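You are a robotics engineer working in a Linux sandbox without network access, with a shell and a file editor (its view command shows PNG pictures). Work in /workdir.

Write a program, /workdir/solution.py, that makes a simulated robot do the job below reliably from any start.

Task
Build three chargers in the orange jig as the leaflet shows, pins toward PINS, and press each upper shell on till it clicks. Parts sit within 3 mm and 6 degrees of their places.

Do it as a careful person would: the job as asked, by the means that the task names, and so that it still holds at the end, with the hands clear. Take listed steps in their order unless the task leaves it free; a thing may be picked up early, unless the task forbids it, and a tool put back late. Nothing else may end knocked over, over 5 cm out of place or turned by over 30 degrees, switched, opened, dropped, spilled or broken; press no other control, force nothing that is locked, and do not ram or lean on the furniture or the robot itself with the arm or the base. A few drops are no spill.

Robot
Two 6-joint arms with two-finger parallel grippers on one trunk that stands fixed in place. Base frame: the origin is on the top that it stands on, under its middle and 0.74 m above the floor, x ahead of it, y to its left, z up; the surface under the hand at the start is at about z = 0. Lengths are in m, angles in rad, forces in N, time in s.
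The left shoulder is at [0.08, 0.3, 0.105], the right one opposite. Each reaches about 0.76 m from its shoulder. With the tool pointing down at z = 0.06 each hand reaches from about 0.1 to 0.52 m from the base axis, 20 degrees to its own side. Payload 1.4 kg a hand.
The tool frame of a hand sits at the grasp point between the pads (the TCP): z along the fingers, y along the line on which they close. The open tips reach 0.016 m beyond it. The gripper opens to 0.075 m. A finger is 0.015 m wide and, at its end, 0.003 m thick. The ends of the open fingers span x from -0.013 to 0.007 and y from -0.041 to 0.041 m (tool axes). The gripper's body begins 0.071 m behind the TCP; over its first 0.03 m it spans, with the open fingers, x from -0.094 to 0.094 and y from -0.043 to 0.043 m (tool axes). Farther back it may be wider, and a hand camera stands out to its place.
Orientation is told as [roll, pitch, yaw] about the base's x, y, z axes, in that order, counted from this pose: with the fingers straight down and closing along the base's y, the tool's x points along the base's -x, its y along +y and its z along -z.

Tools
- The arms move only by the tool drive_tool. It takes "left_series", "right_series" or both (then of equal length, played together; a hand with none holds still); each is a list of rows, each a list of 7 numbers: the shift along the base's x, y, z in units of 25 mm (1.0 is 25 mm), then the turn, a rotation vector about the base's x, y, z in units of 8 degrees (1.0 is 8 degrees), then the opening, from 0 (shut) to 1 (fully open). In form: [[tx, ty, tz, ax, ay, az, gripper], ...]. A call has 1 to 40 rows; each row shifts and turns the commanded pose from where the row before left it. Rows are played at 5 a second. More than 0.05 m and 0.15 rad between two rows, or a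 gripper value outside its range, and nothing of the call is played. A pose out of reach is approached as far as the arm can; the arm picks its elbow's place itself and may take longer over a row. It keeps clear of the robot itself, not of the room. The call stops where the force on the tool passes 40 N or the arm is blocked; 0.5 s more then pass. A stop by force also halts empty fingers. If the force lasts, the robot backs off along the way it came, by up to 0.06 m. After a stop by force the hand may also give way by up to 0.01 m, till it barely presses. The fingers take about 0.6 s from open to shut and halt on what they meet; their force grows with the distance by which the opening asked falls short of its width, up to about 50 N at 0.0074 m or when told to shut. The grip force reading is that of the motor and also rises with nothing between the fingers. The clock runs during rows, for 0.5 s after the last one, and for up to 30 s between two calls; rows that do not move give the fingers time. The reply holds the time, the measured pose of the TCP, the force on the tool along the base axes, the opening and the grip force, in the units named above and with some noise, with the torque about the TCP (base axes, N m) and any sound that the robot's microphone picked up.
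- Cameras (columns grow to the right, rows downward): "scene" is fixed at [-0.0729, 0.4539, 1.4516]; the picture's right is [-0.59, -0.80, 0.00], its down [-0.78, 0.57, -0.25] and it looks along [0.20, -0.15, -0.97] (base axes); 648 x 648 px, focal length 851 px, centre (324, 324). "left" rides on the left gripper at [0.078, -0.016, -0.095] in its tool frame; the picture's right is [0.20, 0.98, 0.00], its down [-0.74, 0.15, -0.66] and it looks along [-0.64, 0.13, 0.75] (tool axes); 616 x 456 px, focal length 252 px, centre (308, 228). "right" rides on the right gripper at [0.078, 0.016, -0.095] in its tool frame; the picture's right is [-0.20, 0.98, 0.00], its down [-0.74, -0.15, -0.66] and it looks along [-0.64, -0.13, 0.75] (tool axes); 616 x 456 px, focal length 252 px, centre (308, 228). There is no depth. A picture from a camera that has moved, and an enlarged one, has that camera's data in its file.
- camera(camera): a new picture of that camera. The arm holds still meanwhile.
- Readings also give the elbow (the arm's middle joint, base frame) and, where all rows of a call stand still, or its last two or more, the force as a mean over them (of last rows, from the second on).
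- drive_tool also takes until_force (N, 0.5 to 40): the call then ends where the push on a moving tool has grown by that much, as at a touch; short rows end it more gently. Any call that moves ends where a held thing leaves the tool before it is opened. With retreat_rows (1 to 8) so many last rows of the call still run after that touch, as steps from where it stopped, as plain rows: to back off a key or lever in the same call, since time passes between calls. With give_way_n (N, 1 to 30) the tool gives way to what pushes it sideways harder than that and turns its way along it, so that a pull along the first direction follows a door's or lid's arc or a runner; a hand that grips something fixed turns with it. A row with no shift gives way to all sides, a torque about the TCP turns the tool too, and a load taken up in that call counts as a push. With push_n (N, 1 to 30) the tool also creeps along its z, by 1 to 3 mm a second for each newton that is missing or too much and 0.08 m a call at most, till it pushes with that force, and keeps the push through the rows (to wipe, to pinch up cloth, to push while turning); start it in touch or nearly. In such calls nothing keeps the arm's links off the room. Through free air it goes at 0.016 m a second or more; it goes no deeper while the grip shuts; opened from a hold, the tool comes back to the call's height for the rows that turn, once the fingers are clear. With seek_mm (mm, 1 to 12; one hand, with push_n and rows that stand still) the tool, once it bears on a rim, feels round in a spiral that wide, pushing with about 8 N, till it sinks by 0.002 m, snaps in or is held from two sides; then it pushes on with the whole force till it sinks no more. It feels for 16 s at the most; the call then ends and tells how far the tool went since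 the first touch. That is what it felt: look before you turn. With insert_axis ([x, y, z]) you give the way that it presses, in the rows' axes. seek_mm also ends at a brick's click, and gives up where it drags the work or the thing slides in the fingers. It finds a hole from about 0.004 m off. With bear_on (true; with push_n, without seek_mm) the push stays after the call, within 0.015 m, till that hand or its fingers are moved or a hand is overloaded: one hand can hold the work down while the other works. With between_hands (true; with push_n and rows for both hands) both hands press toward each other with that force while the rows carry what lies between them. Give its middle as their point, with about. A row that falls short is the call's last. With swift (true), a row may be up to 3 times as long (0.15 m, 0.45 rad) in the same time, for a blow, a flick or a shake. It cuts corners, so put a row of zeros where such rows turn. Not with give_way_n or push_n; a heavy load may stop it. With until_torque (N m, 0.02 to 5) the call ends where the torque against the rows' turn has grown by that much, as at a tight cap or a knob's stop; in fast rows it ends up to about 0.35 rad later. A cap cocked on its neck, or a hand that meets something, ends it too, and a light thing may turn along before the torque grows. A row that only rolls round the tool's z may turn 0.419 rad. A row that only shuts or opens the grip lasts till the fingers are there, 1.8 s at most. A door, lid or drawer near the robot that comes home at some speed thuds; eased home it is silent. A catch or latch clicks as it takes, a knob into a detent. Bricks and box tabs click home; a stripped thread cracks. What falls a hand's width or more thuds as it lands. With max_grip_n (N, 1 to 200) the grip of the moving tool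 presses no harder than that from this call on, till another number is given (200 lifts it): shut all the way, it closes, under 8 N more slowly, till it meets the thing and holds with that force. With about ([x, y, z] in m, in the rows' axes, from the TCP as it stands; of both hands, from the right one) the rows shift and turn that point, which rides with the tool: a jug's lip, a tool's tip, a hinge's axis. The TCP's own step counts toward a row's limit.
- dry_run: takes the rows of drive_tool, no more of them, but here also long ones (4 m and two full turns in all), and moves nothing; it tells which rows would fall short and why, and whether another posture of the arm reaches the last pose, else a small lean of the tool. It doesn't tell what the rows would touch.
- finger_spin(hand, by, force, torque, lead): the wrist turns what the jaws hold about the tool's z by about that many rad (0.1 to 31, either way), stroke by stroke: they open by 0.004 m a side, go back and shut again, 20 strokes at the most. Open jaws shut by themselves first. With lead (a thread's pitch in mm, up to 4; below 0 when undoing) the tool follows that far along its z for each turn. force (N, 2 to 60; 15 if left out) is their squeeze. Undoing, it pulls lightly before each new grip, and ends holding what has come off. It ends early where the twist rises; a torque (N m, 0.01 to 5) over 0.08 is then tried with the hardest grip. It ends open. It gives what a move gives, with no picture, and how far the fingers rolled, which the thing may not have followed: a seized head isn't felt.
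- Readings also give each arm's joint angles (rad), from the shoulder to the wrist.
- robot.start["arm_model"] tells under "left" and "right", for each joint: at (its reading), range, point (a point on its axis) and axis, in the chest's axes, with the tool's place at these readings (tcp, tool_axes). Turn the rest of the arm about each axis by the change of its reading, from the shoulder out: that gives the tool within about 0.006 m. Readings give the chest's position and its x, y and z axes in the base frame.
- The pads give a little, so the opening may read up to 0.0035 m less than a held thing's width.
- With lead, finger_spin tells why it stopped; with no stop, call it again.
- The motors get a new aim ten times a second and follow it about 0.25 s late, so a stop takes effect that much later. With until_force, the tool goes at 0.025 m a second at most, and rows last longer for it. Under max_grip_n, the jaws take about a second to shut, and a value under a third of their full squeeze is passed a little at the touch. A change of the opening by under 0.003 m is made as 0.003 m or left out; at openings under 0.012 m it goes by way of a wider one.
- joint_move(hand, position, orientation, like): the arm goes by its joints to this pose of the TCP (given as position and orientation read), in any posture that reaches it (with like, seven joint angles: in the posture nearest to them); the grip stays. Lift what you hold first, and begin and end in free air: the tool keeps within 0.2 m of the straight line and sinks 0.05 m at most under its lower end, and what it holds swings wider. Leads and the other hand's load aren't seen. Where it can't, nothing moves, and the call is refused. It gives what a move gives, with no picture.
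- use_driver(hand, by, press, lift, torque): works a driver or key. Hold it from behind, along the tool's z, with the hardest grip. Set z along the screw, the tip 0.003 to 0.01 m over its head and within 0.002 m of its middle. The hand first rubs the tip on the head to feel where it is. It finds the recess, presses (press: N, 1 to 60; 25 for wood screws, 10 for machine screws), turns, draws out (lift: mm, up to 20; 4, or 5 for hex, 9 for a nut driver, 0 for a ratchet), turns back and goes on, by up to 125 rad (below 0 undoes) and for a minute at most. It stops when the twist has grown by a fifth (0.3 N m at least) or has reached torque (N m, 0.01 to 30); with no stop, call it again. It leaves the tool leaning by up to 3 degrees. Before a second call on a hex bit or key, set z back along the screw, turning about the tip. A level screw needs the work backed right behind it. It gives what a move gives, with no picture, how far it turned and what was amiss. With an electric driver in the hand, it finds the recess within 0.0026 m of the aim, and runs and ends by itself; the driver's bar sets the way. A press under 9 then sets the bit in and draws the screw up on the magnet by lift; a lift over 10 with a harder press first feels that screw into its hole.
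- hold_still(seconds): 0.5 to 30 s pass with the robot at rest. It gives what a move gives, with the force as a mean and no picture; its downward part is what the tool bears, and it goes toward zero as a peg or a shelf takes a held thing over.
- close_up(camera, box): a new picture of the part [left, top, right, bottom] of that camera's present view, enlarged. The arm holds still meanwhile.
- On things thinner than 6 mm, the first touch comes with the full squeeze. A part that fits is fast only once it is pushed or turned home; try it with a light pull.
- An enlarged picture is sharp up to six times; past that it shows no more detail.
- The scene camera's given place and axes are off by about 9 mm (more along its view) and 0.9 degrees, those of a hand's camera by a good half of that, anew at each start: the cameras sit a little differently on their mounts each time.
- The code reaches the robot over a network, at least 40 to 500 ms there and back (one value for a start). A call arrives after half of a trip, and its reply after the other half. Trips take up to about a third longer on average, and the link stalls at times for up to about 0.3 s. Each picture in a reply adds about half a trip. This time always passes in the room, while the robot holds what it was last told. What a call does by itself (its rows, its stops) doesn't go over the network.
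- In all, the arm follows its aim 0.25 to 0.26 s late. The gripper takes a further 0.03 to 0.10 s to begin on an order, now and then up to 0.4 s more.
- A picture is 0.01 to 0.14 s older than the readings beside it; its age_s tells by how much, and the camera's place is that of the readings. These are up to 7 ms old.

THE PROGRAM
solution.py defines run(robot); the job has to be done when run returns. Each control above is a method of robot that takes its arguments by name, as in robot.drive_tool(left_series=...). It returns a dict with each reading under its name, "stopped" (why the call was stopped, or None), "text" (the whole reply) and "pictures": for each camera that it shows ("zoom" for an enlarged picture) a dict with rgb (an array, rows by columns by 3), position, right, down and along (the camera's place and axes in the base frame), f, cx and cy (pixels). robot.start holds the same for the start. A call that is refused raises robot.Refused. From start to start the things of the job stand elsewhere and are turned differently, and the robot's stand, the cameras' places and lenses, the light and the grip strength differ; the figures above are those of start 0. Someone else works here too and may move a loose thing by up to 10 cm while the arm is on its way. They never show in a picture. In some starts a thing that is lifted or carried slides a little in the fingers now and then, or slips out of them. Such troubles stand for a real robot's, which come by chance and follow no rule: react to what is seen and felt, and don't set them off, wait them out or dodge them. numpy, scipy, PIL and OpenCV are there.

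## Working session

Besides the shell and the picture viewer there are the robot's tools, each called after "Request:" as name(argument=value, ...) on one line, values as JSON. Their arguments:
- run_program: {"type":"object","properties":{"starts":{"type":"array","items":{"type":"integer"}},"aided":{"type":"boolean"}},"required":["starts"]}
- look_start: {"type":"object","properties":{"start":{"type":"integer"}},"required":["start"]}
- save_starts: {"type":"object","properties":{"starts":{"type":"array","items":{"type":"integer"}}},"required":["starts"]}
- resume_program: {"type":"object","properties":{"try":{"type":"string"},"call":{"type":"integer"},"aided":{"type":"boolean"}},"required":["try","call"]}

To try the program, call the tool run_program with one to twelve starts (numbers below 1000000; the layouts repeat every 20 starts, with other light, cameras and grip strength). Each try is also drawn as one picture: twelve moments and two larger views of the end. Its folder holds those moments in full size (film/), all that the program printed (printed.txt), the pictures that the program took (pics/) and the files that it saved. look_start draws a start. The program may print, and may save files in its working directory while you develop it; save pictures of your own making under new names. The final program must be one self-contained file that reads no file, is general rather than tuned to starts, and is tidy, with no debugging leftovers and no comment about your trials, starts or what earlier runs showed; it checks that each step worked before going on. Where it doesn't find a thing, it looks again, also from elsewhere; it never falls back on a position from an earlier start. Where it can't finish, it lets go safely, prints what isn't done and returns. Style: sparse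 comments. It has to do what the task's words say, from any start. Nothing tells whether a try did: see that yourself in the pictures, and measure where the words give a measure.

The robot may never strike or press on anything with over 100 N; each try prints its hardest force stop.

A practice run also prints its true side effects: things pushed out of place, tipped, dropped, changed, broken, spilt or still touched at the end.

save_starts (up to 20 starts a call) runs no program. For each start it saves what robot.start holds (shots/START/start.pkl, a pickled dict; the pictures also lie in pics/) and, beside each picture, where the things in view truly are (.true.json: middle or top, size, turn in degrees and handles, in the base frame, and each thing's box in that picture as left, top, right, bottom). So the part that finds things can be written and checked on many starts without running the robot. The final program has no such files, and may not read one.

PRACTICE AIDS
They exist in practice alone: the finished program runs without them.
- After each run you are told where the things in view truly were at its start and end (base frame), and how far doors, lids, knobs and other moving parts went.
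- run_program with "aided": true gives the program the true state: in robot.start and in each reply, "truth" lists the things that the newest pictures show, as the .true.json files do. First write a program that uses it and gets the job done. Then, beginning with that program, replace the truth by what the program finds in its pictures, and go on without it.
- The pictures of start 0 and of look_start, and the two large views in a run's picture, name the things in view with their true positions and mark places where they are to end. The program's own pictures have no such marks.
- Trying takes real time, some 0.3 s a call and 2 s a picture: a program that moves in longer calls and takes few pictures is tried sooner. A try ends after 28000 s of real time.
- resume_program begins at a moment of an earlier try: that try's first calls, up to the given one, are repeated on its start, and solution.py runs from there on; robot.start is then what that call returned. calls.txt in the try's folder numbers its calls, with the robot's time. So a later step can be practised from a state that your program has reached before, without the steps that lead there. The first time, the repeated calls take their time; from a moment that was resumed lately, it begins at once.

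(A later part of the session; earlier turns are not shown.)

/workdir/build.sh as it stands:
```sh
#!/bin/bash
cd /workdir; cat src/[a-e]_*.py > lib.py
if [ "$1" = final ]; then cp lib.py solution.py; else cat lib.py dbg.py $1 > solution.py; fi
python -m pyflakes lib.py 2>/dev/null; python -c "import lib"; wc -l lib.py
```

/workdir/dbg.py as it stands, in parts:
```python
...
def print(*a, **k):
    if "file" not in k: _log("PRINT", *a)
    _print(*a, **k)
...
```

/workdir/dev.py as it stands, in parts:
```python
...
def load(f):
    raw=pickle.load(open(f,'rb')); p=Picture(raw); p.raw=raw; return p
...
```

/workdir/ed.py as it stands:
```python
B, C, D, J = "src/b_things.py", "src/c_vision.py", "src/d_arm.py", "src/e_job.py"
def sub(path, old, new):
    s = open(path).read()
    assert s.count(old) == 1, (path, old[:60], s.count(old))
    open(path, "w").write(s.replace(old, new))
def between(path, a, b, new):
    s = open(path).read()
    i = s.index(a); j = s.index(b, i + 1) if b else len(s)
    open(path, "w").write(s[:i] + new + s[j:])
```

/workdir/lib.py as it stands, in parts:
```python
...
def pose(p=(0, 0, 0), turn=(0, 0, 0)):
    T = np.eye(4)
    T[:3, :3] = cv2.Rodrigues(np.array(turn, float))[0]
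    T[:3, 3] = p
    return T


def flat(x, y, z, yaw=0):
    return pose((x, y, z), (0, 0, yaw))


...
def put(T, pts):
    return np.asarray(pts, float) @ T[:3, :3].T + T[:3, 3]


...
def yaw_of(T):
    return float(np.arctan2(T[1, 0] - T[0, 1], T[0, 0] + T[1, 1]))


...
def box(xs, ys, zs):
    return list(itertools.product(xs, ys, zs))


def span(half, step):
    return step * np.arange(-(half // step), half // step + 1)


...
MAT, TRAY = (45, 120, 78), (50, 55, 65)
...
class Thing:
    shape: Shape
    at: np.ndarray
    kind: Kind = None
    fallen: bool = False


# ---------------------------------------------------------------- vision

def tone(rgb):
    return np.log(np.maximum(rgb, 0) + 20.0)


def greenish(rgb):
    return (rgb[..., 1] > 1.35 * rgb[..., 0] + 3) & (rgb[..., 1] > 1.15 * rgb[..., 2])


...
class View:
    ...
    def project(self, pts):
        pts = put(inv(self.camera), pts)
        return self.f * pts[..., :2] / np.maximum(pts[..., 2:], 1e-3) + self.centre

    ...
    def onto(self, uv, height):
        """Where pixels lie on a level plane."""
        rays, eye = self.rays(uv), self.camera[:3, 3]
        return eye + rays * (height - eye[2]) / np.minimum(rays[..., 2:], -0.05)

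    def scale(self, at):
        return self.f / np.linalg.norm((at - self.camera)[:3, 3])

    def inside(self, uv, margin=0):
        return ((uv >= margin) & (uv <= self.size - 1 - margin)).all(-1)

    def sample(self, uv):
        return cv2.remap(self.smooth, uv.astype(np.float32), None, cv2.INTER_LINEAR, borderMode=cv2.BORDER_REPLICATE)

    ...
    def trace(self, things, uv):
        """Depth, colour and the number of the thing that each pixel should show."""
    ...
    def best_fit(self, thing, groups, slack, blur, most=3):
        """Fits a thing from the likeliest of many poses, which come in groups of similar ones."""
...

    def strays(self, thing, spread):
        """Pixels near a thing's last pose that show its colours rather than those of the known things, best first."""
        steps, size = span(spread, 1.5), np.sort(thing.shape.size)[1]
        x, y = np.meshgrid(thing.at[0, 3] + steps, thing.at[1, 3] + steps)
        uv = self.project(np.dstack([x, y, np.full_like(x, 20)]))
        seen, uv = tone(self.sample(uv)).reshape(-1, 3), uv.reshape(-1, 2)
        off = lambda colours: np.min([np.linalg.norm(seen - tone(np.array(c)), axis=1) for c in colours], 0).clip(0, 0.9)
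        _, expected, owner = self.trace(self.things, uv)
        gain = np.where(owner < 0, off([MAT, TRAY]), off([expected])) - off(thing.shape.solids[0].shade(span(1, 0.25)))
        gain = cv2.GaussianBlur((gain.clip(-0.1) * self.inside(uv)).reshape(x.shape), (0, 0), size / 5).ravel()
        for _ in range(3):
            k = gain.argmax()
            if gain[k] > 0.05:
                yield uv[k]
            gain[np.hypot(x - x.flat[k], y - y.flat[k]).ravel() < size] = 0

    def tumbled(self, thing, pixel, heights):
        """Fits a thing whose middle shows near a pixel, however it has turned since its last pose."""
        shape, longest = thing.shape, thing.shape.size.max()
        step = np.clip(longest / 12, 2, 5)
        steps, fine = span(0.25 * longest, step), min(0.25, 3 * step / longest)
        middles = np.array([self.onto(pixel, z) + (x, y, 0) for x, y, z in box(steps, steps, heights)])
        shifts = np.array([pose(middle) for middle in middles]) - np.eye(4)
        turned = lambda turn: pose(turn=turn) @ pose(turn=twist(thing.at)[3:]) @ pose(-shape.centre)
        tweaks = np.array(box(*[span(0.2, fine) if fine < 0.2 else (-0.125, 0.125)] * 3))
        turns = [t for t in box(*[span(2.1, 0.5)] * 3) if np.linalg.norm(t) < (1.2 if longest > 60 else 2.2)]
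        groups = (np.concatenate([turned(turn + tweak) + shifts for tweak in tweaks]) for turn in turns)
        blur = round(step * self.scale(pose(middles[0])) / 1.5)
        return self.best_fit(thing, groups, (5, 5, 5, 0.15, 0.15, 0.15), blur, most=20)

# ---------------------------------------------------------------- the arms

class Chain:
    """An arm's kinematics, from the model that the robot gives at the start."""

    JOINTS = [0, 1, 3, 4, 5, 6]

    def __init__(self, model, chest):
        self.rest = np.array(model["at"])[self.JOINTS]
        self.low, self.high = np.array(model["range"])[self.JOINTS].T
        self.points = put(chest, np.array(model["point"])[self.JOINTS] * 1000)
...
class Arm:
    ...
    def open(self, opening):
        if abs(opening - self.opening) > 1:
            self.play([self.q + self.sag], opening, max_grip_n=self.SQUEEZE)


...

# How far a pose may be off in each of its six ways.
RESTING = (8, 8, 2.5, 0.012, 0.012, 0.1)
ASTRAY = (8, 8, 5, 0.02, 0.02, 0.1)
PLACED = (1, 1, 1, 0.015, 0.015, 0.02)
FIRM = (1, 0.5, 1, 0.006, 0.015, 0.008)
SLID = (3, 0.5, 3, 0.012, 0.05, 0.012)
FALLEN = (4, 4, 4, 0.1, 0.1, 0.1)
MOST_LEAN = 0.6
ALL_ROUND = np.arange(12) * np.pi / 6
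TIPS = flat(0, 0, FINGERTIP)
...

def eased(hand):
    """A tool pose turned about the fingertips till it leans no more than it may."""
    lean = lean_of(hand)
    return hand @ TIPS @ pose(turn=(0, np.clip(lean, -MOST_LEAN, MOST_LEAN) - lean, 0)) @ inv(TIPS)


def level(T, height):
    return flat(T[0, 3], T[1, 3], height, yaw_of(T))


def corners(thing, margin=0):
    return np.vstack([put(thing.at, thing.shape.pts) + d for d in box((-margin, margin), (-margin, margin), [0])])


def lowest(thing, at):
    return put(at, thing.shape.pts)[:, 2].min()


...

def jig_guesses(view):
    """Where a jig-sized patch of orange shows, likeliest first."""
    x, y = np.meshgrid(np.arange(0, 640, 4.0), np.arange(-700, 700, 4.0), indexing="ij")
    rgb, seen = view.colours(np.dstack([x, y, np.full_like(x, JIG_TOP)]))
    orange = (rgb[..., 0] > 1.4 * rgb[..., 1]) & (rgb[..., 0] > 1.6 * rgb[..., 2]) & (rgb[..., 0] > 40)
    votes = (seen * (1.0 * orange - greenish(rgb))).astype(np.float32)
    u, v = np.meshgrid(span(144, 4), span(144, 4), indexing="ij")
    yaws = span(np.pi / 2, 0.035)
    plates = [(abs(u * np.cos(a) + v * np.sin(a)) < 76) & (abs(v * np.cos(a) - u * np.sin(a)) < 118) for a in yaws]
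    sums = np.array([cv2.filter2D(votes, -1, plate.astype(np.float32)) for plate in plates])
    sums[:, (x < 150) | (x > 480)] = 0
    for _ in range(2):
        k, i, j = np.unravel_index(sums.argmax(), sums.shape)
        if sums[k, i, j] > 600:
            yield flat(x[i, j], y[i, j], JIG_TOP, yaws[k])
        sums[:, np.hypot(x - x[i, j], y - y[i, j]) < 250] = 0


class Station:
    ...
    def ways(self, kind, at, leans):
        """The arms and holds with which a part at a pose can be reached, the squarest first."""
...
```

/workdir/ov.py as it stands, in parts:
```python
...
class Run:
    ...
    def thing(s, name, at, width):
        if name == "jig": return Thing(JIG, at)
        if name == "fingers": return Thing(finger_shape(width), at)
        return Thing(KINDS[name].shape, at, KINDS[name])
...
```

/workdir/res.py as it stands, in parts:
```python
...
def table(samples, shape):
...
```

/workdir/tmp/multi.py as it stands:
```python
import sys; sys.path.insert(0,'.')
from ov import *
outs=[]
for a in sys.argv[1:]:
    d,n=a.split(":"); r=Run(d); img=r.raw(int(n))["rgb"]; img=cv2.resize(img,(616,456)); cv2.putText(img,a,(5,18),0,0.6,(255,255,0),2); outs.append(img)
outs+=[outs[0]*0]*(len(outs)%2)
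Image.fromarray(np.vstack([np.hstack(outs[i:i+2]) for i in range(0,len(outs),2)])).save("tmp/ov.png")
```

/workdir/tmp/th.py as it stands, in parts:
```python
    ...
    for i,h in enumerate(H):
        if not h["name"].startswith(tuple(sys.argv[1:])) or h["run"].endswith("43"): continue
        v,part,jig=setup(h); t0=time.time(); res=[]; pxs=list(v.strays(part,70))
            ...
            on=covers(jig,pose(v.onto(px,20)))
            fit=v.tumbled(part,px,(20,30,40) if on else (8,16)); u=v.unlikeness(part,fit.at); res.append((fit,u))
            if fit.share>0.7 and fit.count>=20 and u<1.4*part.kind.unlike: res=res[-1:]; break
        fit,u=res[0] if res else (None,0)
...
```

View /workdir/tmp/ov.png

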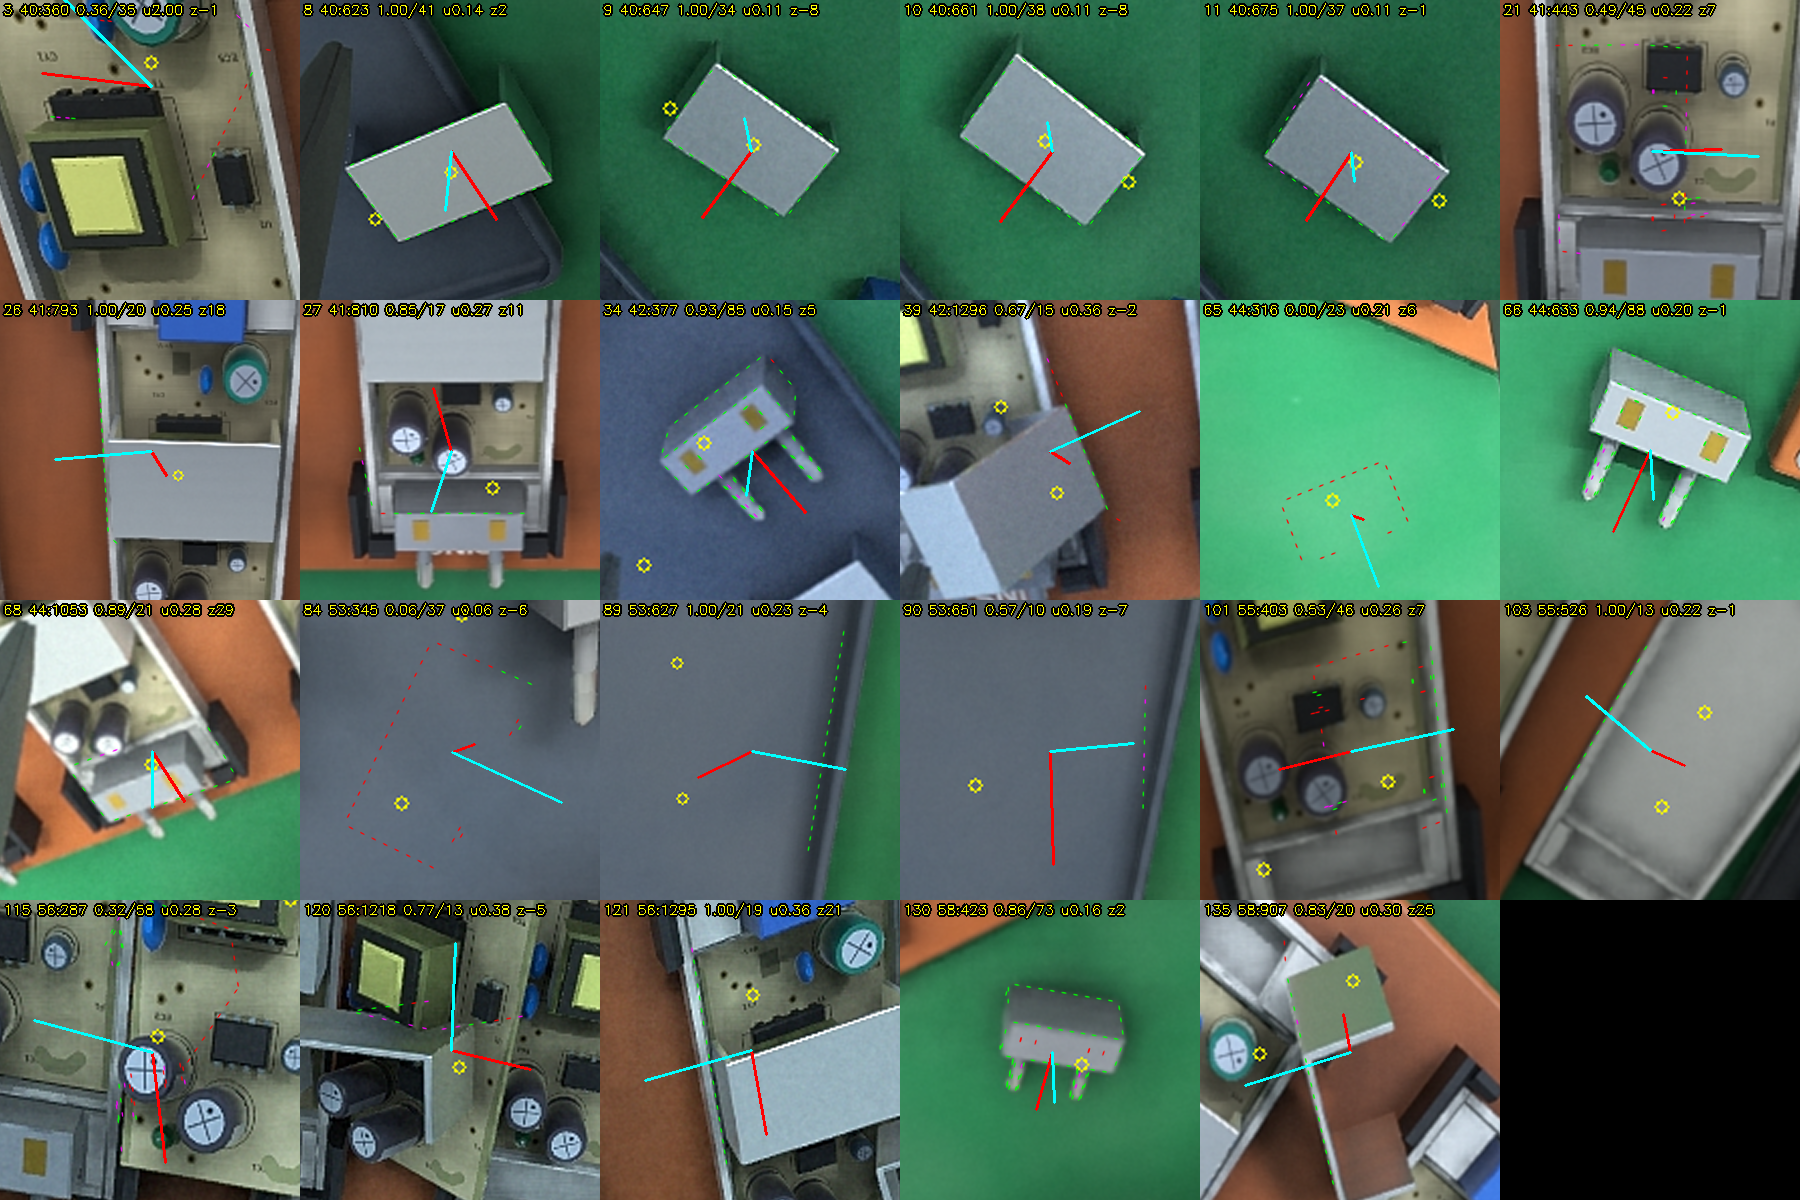

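```bash
cd /workdir && python tmp/th.py port
```

```text
(no output)
```

View /workdir/tmp/ov.png

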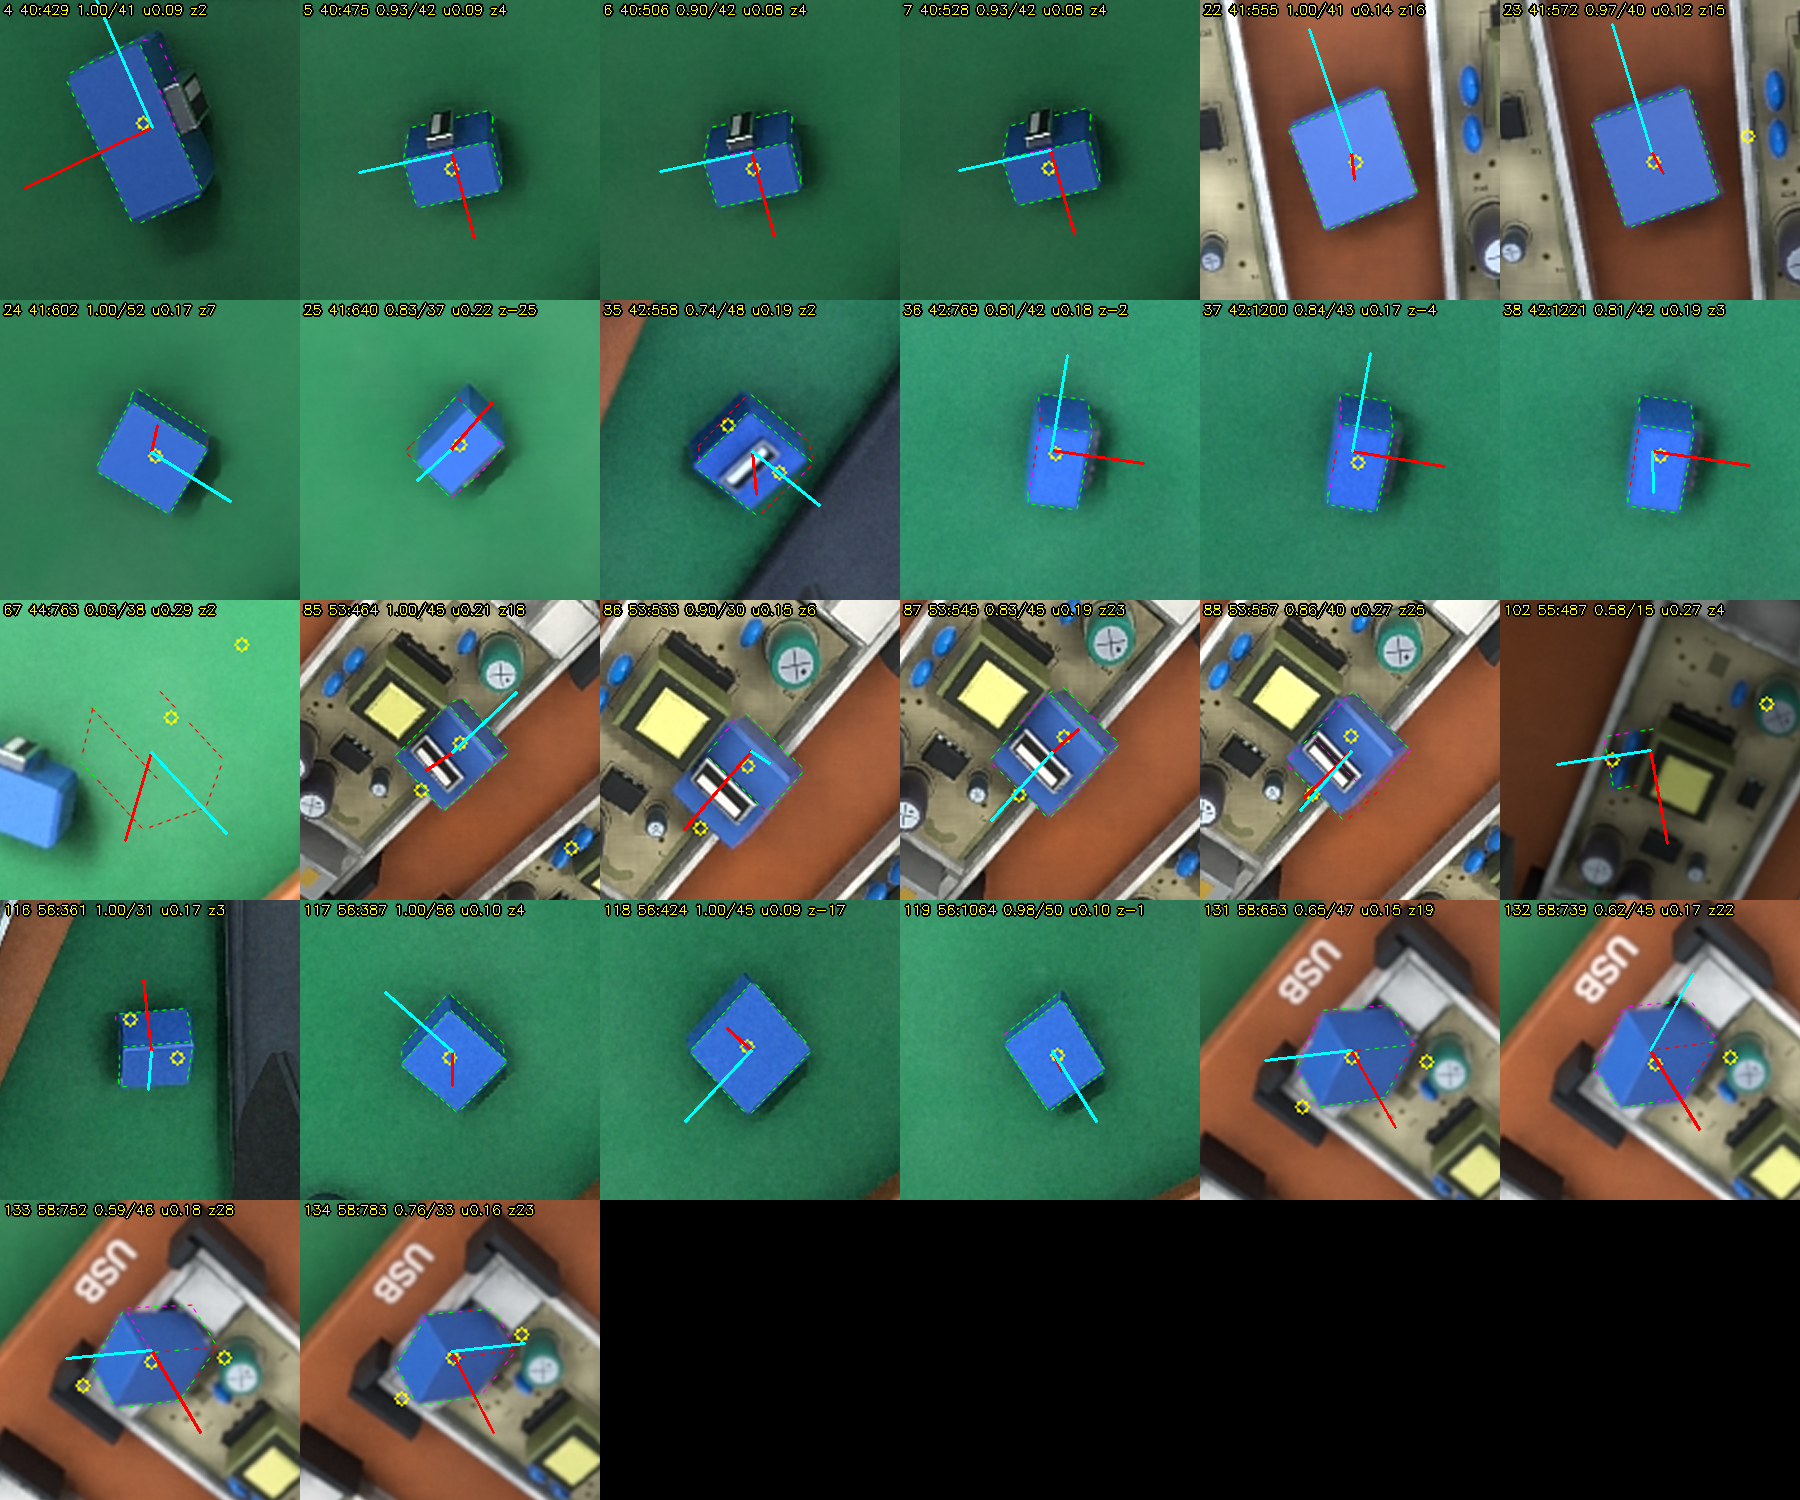

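```bash
cd /workdir && python tmp/th.py lower
```

```text
(no output)
```

View /workdir/tmp/ov.png

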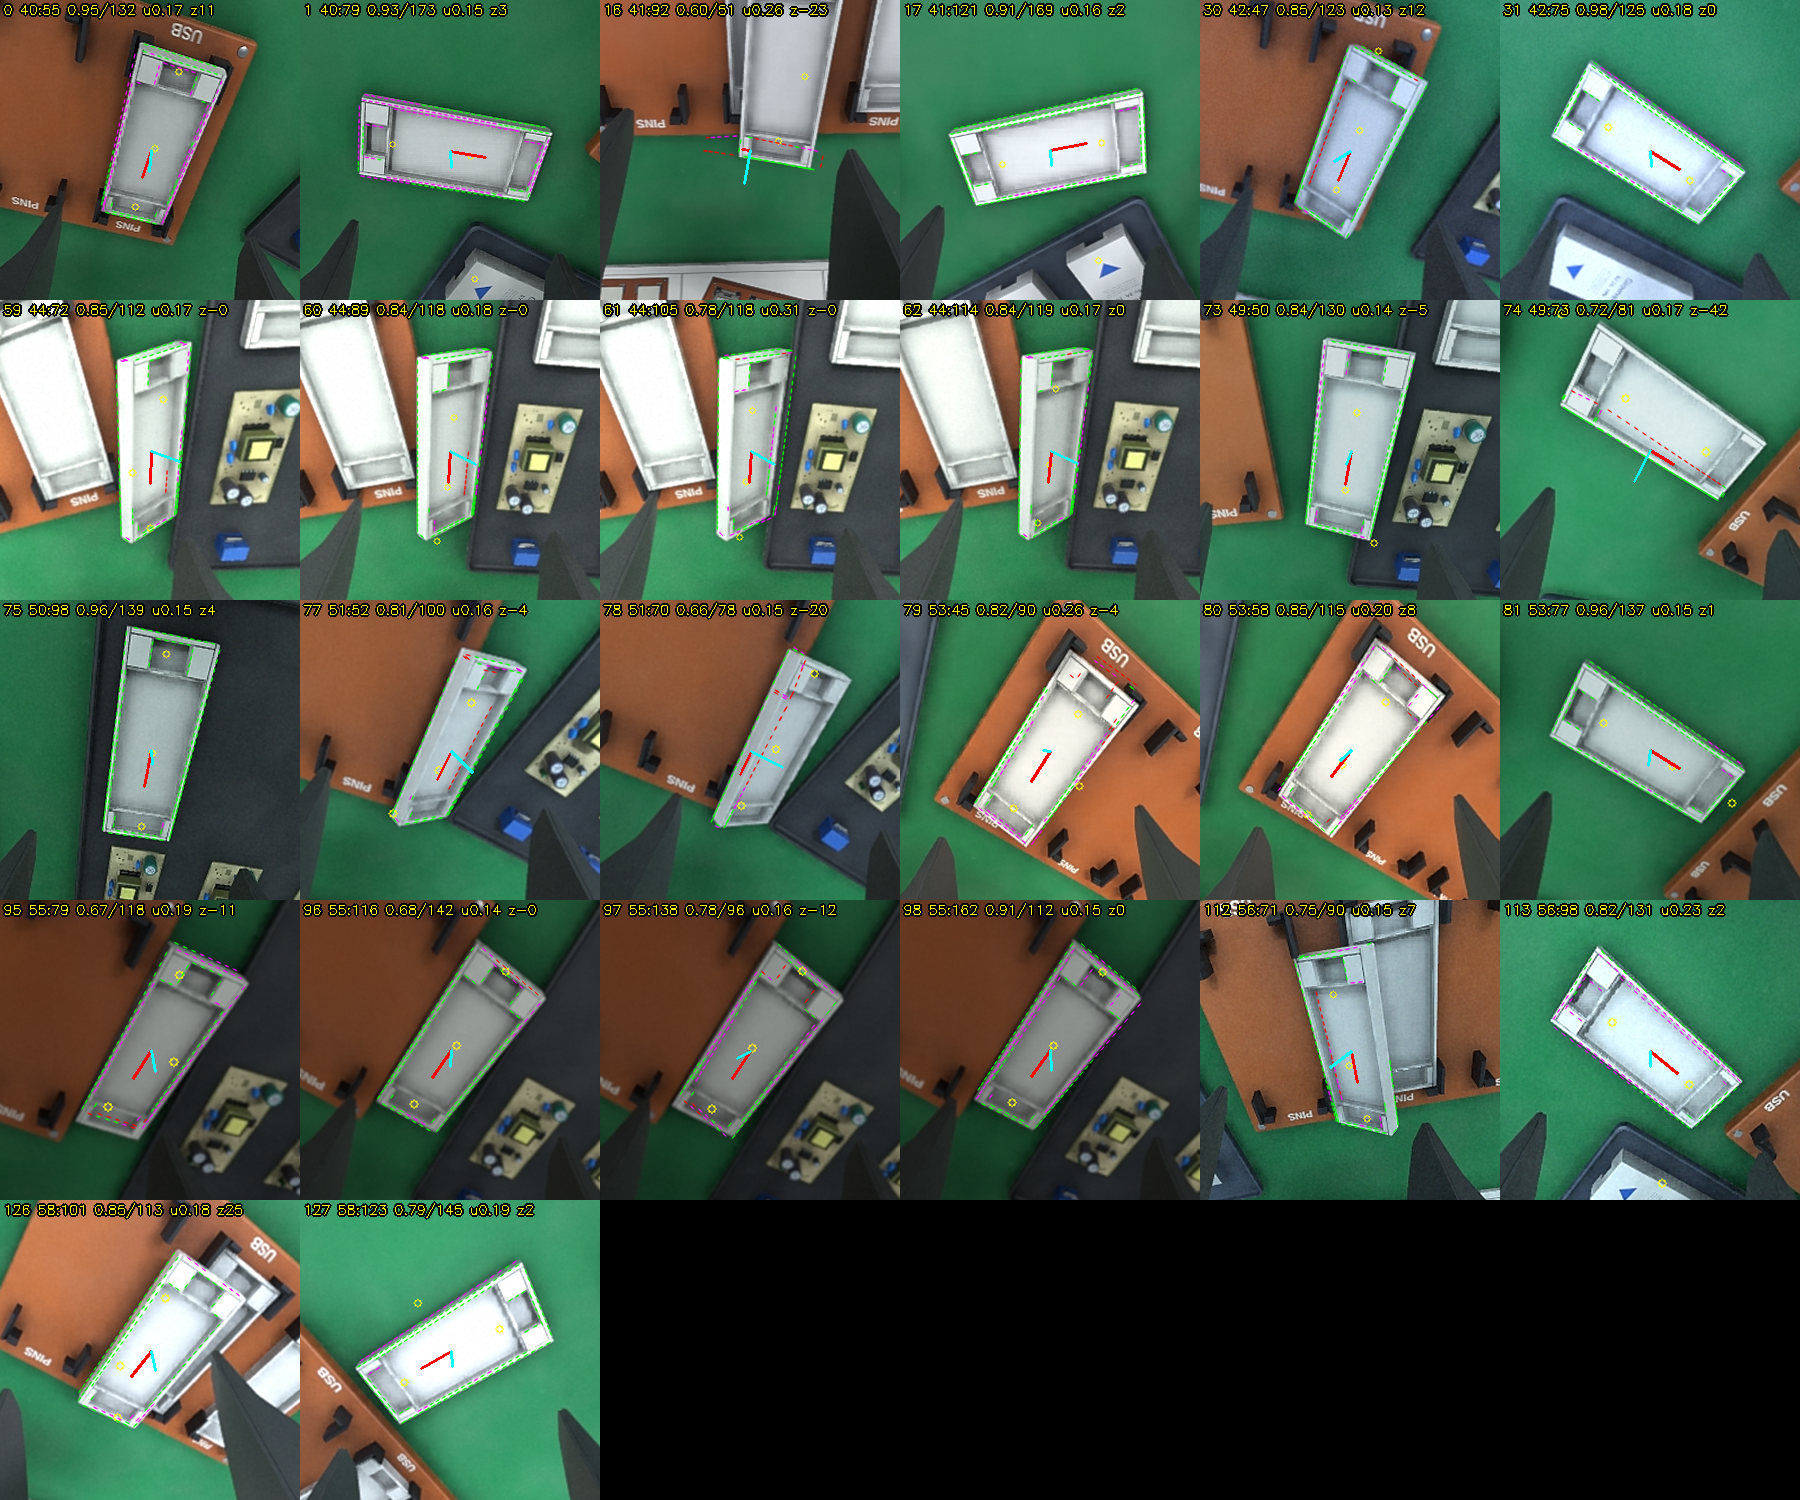

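```bash
cd /workdir && awk '$1>=70 && $1<=102' runs/026_start44/log.txt | grep -v "best #7[0-2]" | cut -c1-190 | head -60; echo; awk '$1>=79 && $1<=114' runs/026_start55/log.txt | cut -c1-170 | head -30; python - <<'E'
import pickle,collections
rec=pickle.load(open("runs/026_start55/rec.pkl","rb"))
print(collections.Counter(c[0] for c in rec["calls"][81:113]))
for c in rec["calls"][81:113]:
    if c[0]=="dry_run": print(c[2]["text"][:200].replace("\n"," | ")); 
E
```

```text
  70    180 DROPPED lower shell 20 33 [336.11 143.74  66.41]
  70    180 PRINT test drop; trying again
  70    180 RECOVER left
  70    180    l open 75 -> 75.0 0.0
  70    180 STOCK lower shell lower shell[336.11 143.74  66.41]
  70    180 HUNT lower shell[336.11 143.74  66.41]
  70    180    l open 75 -> 75.0 0.0
  71    182    l move5 111111 at [328.6 147.9 134.2] miss -1.2 0.7 0.8 2 -2 -7 | dq [ 2. -7.  5.  0.  2. -5.] sag [ 1. -2.  2. -3.  0. -1.] F [0.4, -0.3, -1.6] w 75.0
  72    184     fit #72 jig 0.89/326 at [304.95  57.15  11.59] d 0.9 1.2 -0.4 5 -3 -3
  72    189       unlike #72 lower shell 0.17 yaw -0.21
  72    189 HUNTED True True [348.53 181.4   14.21] [-0.66  0.06 -0.2 ]
  72    189 STOPOVER lower shell[348.53 181.4   14.21] 
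  73    194    l move10 111111 at [150.3  54.7 134.1] miss -0.9 1.6 0.8 7 1 -4 | dq [ 3. -0. -2.  9.  2. -2.] sag [ 2. -2.  1.  1.  1. -2.] F [0.6, -0.8, -0.8] w 75.0
  75    197 PICK left lower shell[348.53 181.4   14.21] 
  76    199    l open 62.3 -> 63.0 0.0
  77    202    l move19 111111 at [354.6 211.2  51.2] miss -0.2 -0.8 0.8 -5 1 4 | dq [-0. -2.  2. -1. -6.  4.] sag [ 1. -3.  2.  0. -1. -0.] F [2.0, -0.1, 1.9] w 63.0
  78    204     best #78 lower shell 0.81/236 at [345.78 182.76  12.88] d -3.0 1.4 -0.6 63 -9 1
  78    204       unlike #78 lower shell 0.19 yaw -0.20
  79    207    l move9 111111 at [351.4 194.3  36.7] miss -3.8 -1.5 -9.1 11 19 -3 | dq [ 10.  17.  16. -17.   9.   8.] sag [ 1. -3.  2.  0. -1. -0.] F [2.6, 3.2, 4.7] w 63.0
  80    208    l move0 110011 at [351.1 194.2  36.2] miss -3.1 -1.5 -8.4 7 24 -15 | dq [ 9. 28. -0.  0.  5. -7.] sag [ 1. -3.  2.  0. -1. -0.] F [-2.4, 2.0, 4.7] w 63.0
  81    210    l move0 110001 at [351.5 194.2  36.1] miss -3.4 -1.5 -8.3 3 19 -10 | dq [ 7. 21.  9. -9.  1. -3.] sag [ 1. -3.  2.  0. -1. -0.] F [-1.8, 2.7, 5.0] w 63.0
  82    211    l move0 101101 at [351.4 194.1  36.4] miss -4.3 -1.2 -8.8 1 14 -5 | dq [  5.  13.  24. -23.  -0.   1.] sag [ 1. -3.  2.  0. -1. -0.] F [3.2, 3.1, 5.9] w 63.0
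  83    213    l move0 110101 at [350.9 194.1  36.4] miss -3.1 -1.3 -8.3 2 16 -9 | dq [  6.  19.  12. -13.   0.  -3.] sag [ 1. -3.  2.  0. -1. -0.] F [-3.4, 1.8, 5.9] w 63.0
  84    215    l move0 101101 at [351.3 194.1  36.4] miss -4.2 -1.2 -9.0 1 17 -8 | dq [  6.  17.  18. -17.  -1.  -3.] sag [ 1. -3.  2.  0. -1. -0.] F [4.2, 1.8, 5.5] w 63.0
  85    219    l open 0 -> 1.2 52.2
  85    219 PRINT the fingers missed the lower shell; trying again
  85    219 RECOVER left
  86    221    l open 9.2 -> 8.7 0.0
  86    221 STOCK lower shell lower shell[345.78 182.76  12.88]
  86    221 HUNT lower shell[345.78 182.76  12.88]
  87    222    l open 75 -> 75.0 0.0
  88    225    l move12 111111 at [336.4 186.8 133. ] miss 0.1 -0.3 2.1 -2 -9 -1 | dq [ 2. -7. -0. -2.  3.  1.] sag [ 2. -6.  2. -0. -0.  0.] F [0.2, 0.8, -1.2] w 75.0
  89    232     best #89 lower shell 0.84/118 at [346.55 181.16  15.19] d 1.1 -2.5 1.1 -130 35 -23
  89    232       unlike #89 lower shell 0.18 yaw -0.24
  89    232 HUNTED True True [346.55 181.16  15.19] [-0.73  0.09 -0.23]
  89    232 STOPOVER lower shell[346.55 181.16  15.19] 
  90    236    l move12 111111 at [149.3  57.1 136.3] miss -0.1 -0.8 -1.4 5 -0 -5 | dq [ 2.  7. -2. -0.  1. -3.] sag [ 3. -3.  1. -1.  0. -1.] F [0.5, -2.9, 0.8] w 75.0
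  91    238 PICK left lower shell[346.55 181.16  15.19] 
  92    239    l open 62.3 -> 63.0 0.1
  93    242    l move20 111111 at [354.3 211.5  53.8] miss -0.3 0.8 -3.0 -6 4 3 | dq [-5.  7.  6. -7. -6. -4.] sag [ 1. -1.  3. -3. -2. -2.] F [0.2, 0.2, 3.5] w 63.0
  94    244     best #94 lower shell 0.75/249 at [344.25 180.59  14.57] d -2.1 -0.4 -1.2 27 -12 -3
  94    244       unlike #94 lower shell 0.20 yaw -0.24
  95    247    l move9 111111 at [351.1 193.1  40.7] miss -4.2 -1.2 -12.5 19 14 -12 | dq [ 13.  19.  22. -28.  18.   2.] sag [ 1. -1.  3. -3. -2. -2.] F [1.7, 3.5, 7.8] w 62.7
  96    250    l move0 110011 at [350.7 193.1  40.5] miss -3.7 -1.0 -11.9 18 14 -14 | dq [ 12.  21.  18. -23.  18.  -0.] sag [ 1. -1.  3. -3. -2. -2.] F [-2.8, 3.5, 7.0] w 62.7
  97    251    l move0 101111 at [350.8 192.9  40.4] miss -4.4 -0.9 -12.2 19 12 -8 | dq [ 11.  15.  28. -33.  17.   6.] sag [ 1. -1.  3. -3. -2. -2.] F [3.5, 3.1, 8.5] w 62.7
  98    253    l move0 101111 at [350.8 192.6  40.1] miss -4.7 -0.6 -11.9 15 12 -8 | dq [  9.  15.  28. -31.  14.   2.] sag [ 1. -1.  3. -3. -2. -2.] F [3.2, 3.7, 7.5] w 62.7
  99    255    l move0 110011 at [349.9 192.8  40.3] miss -2.8 -1.0 -11.6 16 19 -8 | dq [ 10.  25.  12. -20.  15.   4.] sag [ 1. -1.  3. -3. -2. -2.] F [-3.0, 1.8, 5.9] w 62.7
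 100    256    l move0 110110 at [350.  192.7  40.2] miss -3.0 -0.8 -11.8 16 22 -11 | dq [ 10.  29.   8. -15.  14.  -0.] sag [ 1. -1.  3. -3. -2. -2.] F [-3.6, 3.0, 7.6] w 62.7
 101    262    l open 0 -> 1.2 32.0
 101    262 PRINT the fingers missed the lower shell; trying again
 101    262 RECOVER left
 102    263    l open 9.2 -> 8.7 0.1
 102    263 STOCK lower shell lower shell[344.25 180.59  14.57]
 102    263 HUNT lower shell[344.25 180.59  14.57]

  79    200     fit #79 jig 0.91/202 at [305.   258.63  10.42] d -3.1 2.5 -1.6 4 3 5
  79    206     best #79 lower shell 0.67/118 at [312.15 401.    -3.39] d -5.1 60.5 -64.0 -11 136 12
  80    220    l move2 111111 at [327.9 389.2 133.8] miss -1.4 -0.3 1.2 0 0 3 | dq [-1. -5.  1.  4.  0.  3.] sag [ 0.  0. -5.  3. -1.  1.] F [-4.7, -1.5, -2.2] w 74.9
  81    221     fit #81 jig 0.93/161 at [307.85 256.56  10.58] d -0.2 0.6 -1.4 2 -3 1
  81    226     best #81 lower shell 1.00/106 at [312.14 399.14   7.3 ] d -5.1 58.6 -53.4 -89 67 -27
  81    226 HUNTED True True [312.14 399.14   7.3 ] [-0.09  0.07 -0.03]
  81    226 STOPOVER lower shell[312.14 399.14   7.3 ] 
  87    232    l move18 111111 at [149.3  57.1 136.8] miss 0.1 -0.7 -1.8 7 3 2 | dq [ 0. 10. -3.  1. -0.  2.] sag [ 0.  4. -6.  3. -1.  1.] F [2.0, -3.6, 0.5] w 74.9
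  89    235    l move4 111111 at [161.4 143.2 135.8] miss -1.0 1.5 -0.8 -0 3 3 | dq [-2. -6.  8. -1. -2.  1.] sag [-0.  2. -3.  2. -2.  2.] F [0.1, -3.6, 0.7] w 74.9
  91    241    l move17 111111 at [178.7 441.6 135.9] miss -0.4 0.5 -0.9 3 -2 -7 | dq [-1. -3.  5. -6.  0. -9.] sag [-1.  1. -1.  0. -2. -1.] F [1.4, 1.3, 0.8] w 74.9
  92    245    r move15 111111 at [ 160.4 -144.4  135.2] miss 0.1 -0.3 -0.2 3 -3 -7 | dq [-3. -4.  3. -3.  0.  5.] sag [-1.  2. -2.  1.  1. -1.] F [1.1, 1.2, 0.6] w 74.5
 106    253    r move16 111111 at [ 177.5 -441.9  134.3] miss 0.8 -0.2 0.6 -2 -10 6 | dq [-1. -4.  0. -3. -6. -8.] sag [-1.  0. -2. -0. -1. -3.] F [-0.4, 1.9, -0.2] w 74.
 107    258    l move28 111111 at [345.8  66.  134.2] miss -1.5 3.0 -0.1 10 6 2 | dq [-2. -3.  8.  6.  4. -0.] sag [-1. -0.  2.  3. -0. -2.] F [-3.4, 3.8, -1.8] w 74.9
 109    262    l move5 111111 at [374.  172.8 132.9] miss 0.4 -0.2 2.0 -6 -9 -1 | dq [-1. -8.  1. -4. -2. -2.] sag [-2. -3.  2.  1. -1. -2.] F [-0.4, -0.4, -0.3] w 74.9
 111    268    l move21 111111 at [178.2 440.8 137. ] miss 0.1 1.3 -2.0 -4 1 2 | dq [-6.  7.  3. -7. -2. -4.] sag [-4. -1.  3. -1. -2. -4.] F [2.3, 0.8, 0.0] w 74.9
 112    271    r move19 111111 at [ 374.5 -172.   136. ] miss -0.1 -0.6 -1.0 -6 -4 -4 | dq [ 1. -4.  9. -7.  7.  6.] sag [-1. -1.  1. -3.  1. -1.] F [-0.6, 0.6, -0.5] w 7
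 113    276 PRINT no way was found to bring the lower shell within reach; trying again
 113    276 RECOVER right
 113    276    r open 75 -> 74.5 0.1
 113    276 STOCK lower shell lower shell[312.14 399.14   7.3 ]
 113    276 HUNT lower shell[312.14 399.14   7.3 ]
 114    281    r move19 111111 at [ 177.7 -442.8  135.3] miss 0.6 0.6 -0.3 6 -1 10 | dq [ 2.  3. -1.  2. -5. -8.] sag [ 0.  0.  1. -2. -0. -4.] F [2.5, -2.2, 1.0] w 74.5
 114    281    l open 75 -> 74.9 0.1
Counter({'dry_run': 17, 'drive_tool': 9, 'camera': 6})
every row is in reach
every row is in reach
every row is in reach
every row is in reach
every row is in reach
every row is in reach
every row is in reach
every row is in reach
every row is in reach
every row is in reach
every row is in reach
right hand would fall short: row 6 (row 6: the arm would meet the robot's body; short by 0.031 m and 0.0 rad; no clear posture reaches the last pose from here; it does with the tool turned by [-0.192,
right hand would fall short: row 6 (row 6: the arm would meet the robot's body; short by 0.037 m and 0.0 rad; no clear posture reaches the last pose from here; it does with the tool turned by [-0.192,
right hand would fall short: row 6 (row 6: the arm would meet the robot's body; short by 0.042 m and 0.0 rad; no clear posture reaches the last pose from here; it does with the tool turned by [-0.192,
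right hand would fall short: row 6 (row 6: the arm would meet the robot's body; short by 0.032 m and 0.0 rad; no clear posture reaches the last pose from here; it does with the tool turned by [-0.262,
every row is in reach
right hand would fall short: row 6 (row 6: the arm would meet the robot's body; short by 0.035 m and 0.0 rad; no clear posture reaches the last pose from here; it does with the tool turned by [0.0, 0.
```

```bash
cd /workdir && python tmp/multi.py 026_start55:88 026_start55:90 026_start55:108 026_start55:110
```

```text
(no output)
```

View /workdir/tmp/ov.png

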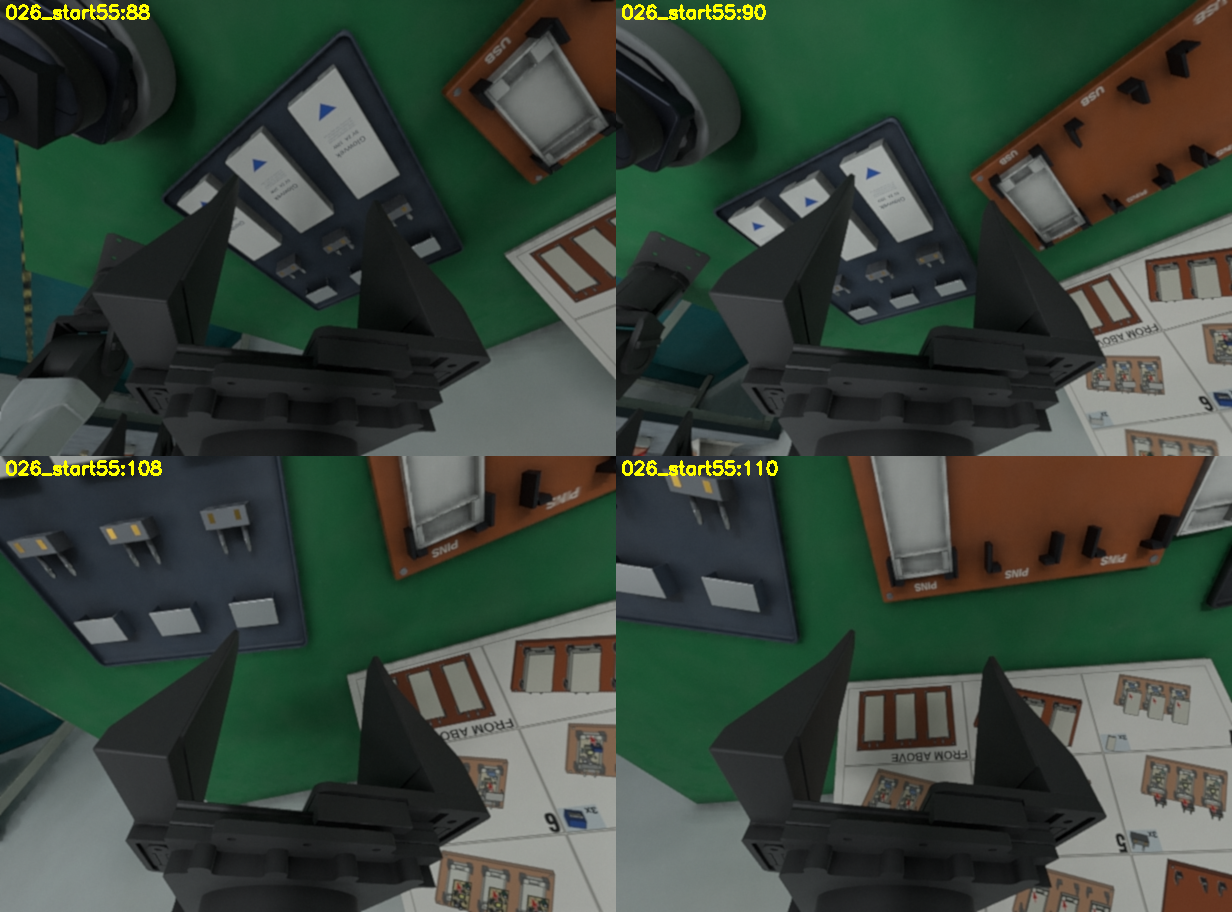

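```bash
cd /workdir && cp -r src src_026 && cat > tmp/e1.py <<'E'
from ed import *
between(C, "\n    def strays(", None, '''    def strays(self, thing, spread):
        """Places near a thing's last pose that show its colour rather than those of the known things, best first."""
        u, v = np.meshgrid(span(spread, 1.5), span(spread, 1.5))
        uv = self.project(put(flat(*thing.at[:2, 3], 20, yaw_of(thing.at)), np.dstack([u, v, 0 * u])))
        rgb, uv = self.sample(uv).reshape(-1, 3), uv.reshape(-1, 2)
        _, expected, owner = self.trace(self.things, uv)
        expected[owner < 0] = np.where(greenish(rgb)[:, None], MAT, TRAY)[owner < 0]
        seen = tone(rgb) - np.median((tone(rgb) - tone(expected))[self.inside(uv)], axis=0)
        off = lambda colour: np.linalg.norm(seen - tone(colour), axis=1).clip(0.2, 0.9)
        gain = ((off(expected) - off(thing.shape.solids[0].top)).clip(-0.1) * self.inside(uv)).reshape(u.shape)
        length, breadth = thing.shape.size[:2] / 6
        soft = lambda k: cv2.GaussianBlur(gain, (0, 0), k * length, sigmaY=k * breadth, borderType=cv2.BORDER_CONSTANT)
        gain = (soft(1) - 0.7 * soft(2.5)).ravel()
        for _ in range(3):
            k = gain.argmax()
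            if gain[k] > 0.02:
                yield uv[k]
            gain[np.hypot((u - u.flat[k]) / length, (v - v.flat[k]) / breadth).ravel() < 3] = 0

    def leaning(self, thing, pixel, heights):
        """Fits a thing whose middle shows near a pixel and that has turned by up to 60 degrees since its last pose."""
        shape, longest = thing.shape, thing.shape.size.max()
        step = np.clip(longest / 12, 2, 5)
        steps, fine = span(0.25 * longest, step), min(0.125, 3 * step / longest)
        middles = np.array([self.onto(pixel, z) + (x, y, 0) for x, y, z in box(steps, steps, heights)])
        shifts = np.array([pose(middle) for middle in middles]) - np.eye(4)
        turned = lambda turn: pose(turn=turn) @ flat(0, 0, 0, yaw_of(thing.at)) @ pose(-shape.centre)
        turns = [turn for turn in np.array(box(*[span(1, 3 * fine)] * 3)) if np.linalg.norm(turn) < 1]
        groups = (np.concatenate([turned(turn + tweak) + shifts for tweak in box(*[(-fine, 0, fine)] * 3)]) for turn in turns)
        blur = round(step * self.scale(pose(middles[0])) / 1.5)
        return self.polish(thing, self.best_fit(thing, groups, FALLEN, blur, most=20))

    def polish(self, thing, fit):
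        """Starts a fit anew from poses all round it, and keeps the best that stays above the table."""
        kicks = np.vstack([np.diag(FALLEN), -np.diag(FALLEN)])
        for _ in range(3):
            fits = [self.fit(thing, fit.at @ pose(kick[:3], kick[3:]), FALLEN, (10, 5, 2)) for kick in kicks]
            fit = max(fits + [fit], key=lambda f: f.evidence + 2 * min(0, lowest(thing, f.at) + 2))
        return fit
''')
sub(C, '''def tone(rgb):''', '''# How far a pose may be off in each of its six ways.
RESTING = (8, 8, 2.5, 0.012, 0.012, 0.1)
ASTRAY = (8, 8, 5, 0.02, 0.02, 0.1)
FIRM = (1, 0.5, 1, 0.006, 0.015, 0.008)
SLID = (3, 0.5, 3, 0.012, 0.05, 0.012)
FALLEN = (4, 3, 4, 0.15, 0.12, 0.08)


def tone(rgb):''')
between(J, "# How far a pose may be off", "ALL_ROUND", "")
between(J, "def eased(", "def level(", "")
s=open(J).read(); i=s.index("def corners("); j=s.index("def jig_guesses("); helpers=s[i:j]; open(J,"w").write(s[:i]+s[j:])
sub(B, '''    fallen: bool = False

''', '''    home: np.ndarray = None   # where it last stood
    fallen: bool = False


''' + helpers)
E
PYTHONPATH=. python tmp/e1.py; grep -n "PLACED" src/*; ./build.sh; cat > tmp/sub.py <<'E'
s=open("tmp/th.py").read()
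s=s.replace("v.tumbled(","v.leaning(").replace("fit.count>=20 and u<1.4*part.kind.unlike","fit.count>=30 and u<1.4*part.kind.unlike and lowest(part,fit.at)>-6").replace('''or h["run"].endswith("43"): continue''','''or h["run"].endswith("43") or h["was"][0,3]<195: continue''')
open("tmp/th.py","w").write(s)
E
python tmp/sub.py; time python tmp/th.py lower board
```

```text
1348 lib.py
real	1m5.535s
user	1m8.218s
sys	0m0.436s
```

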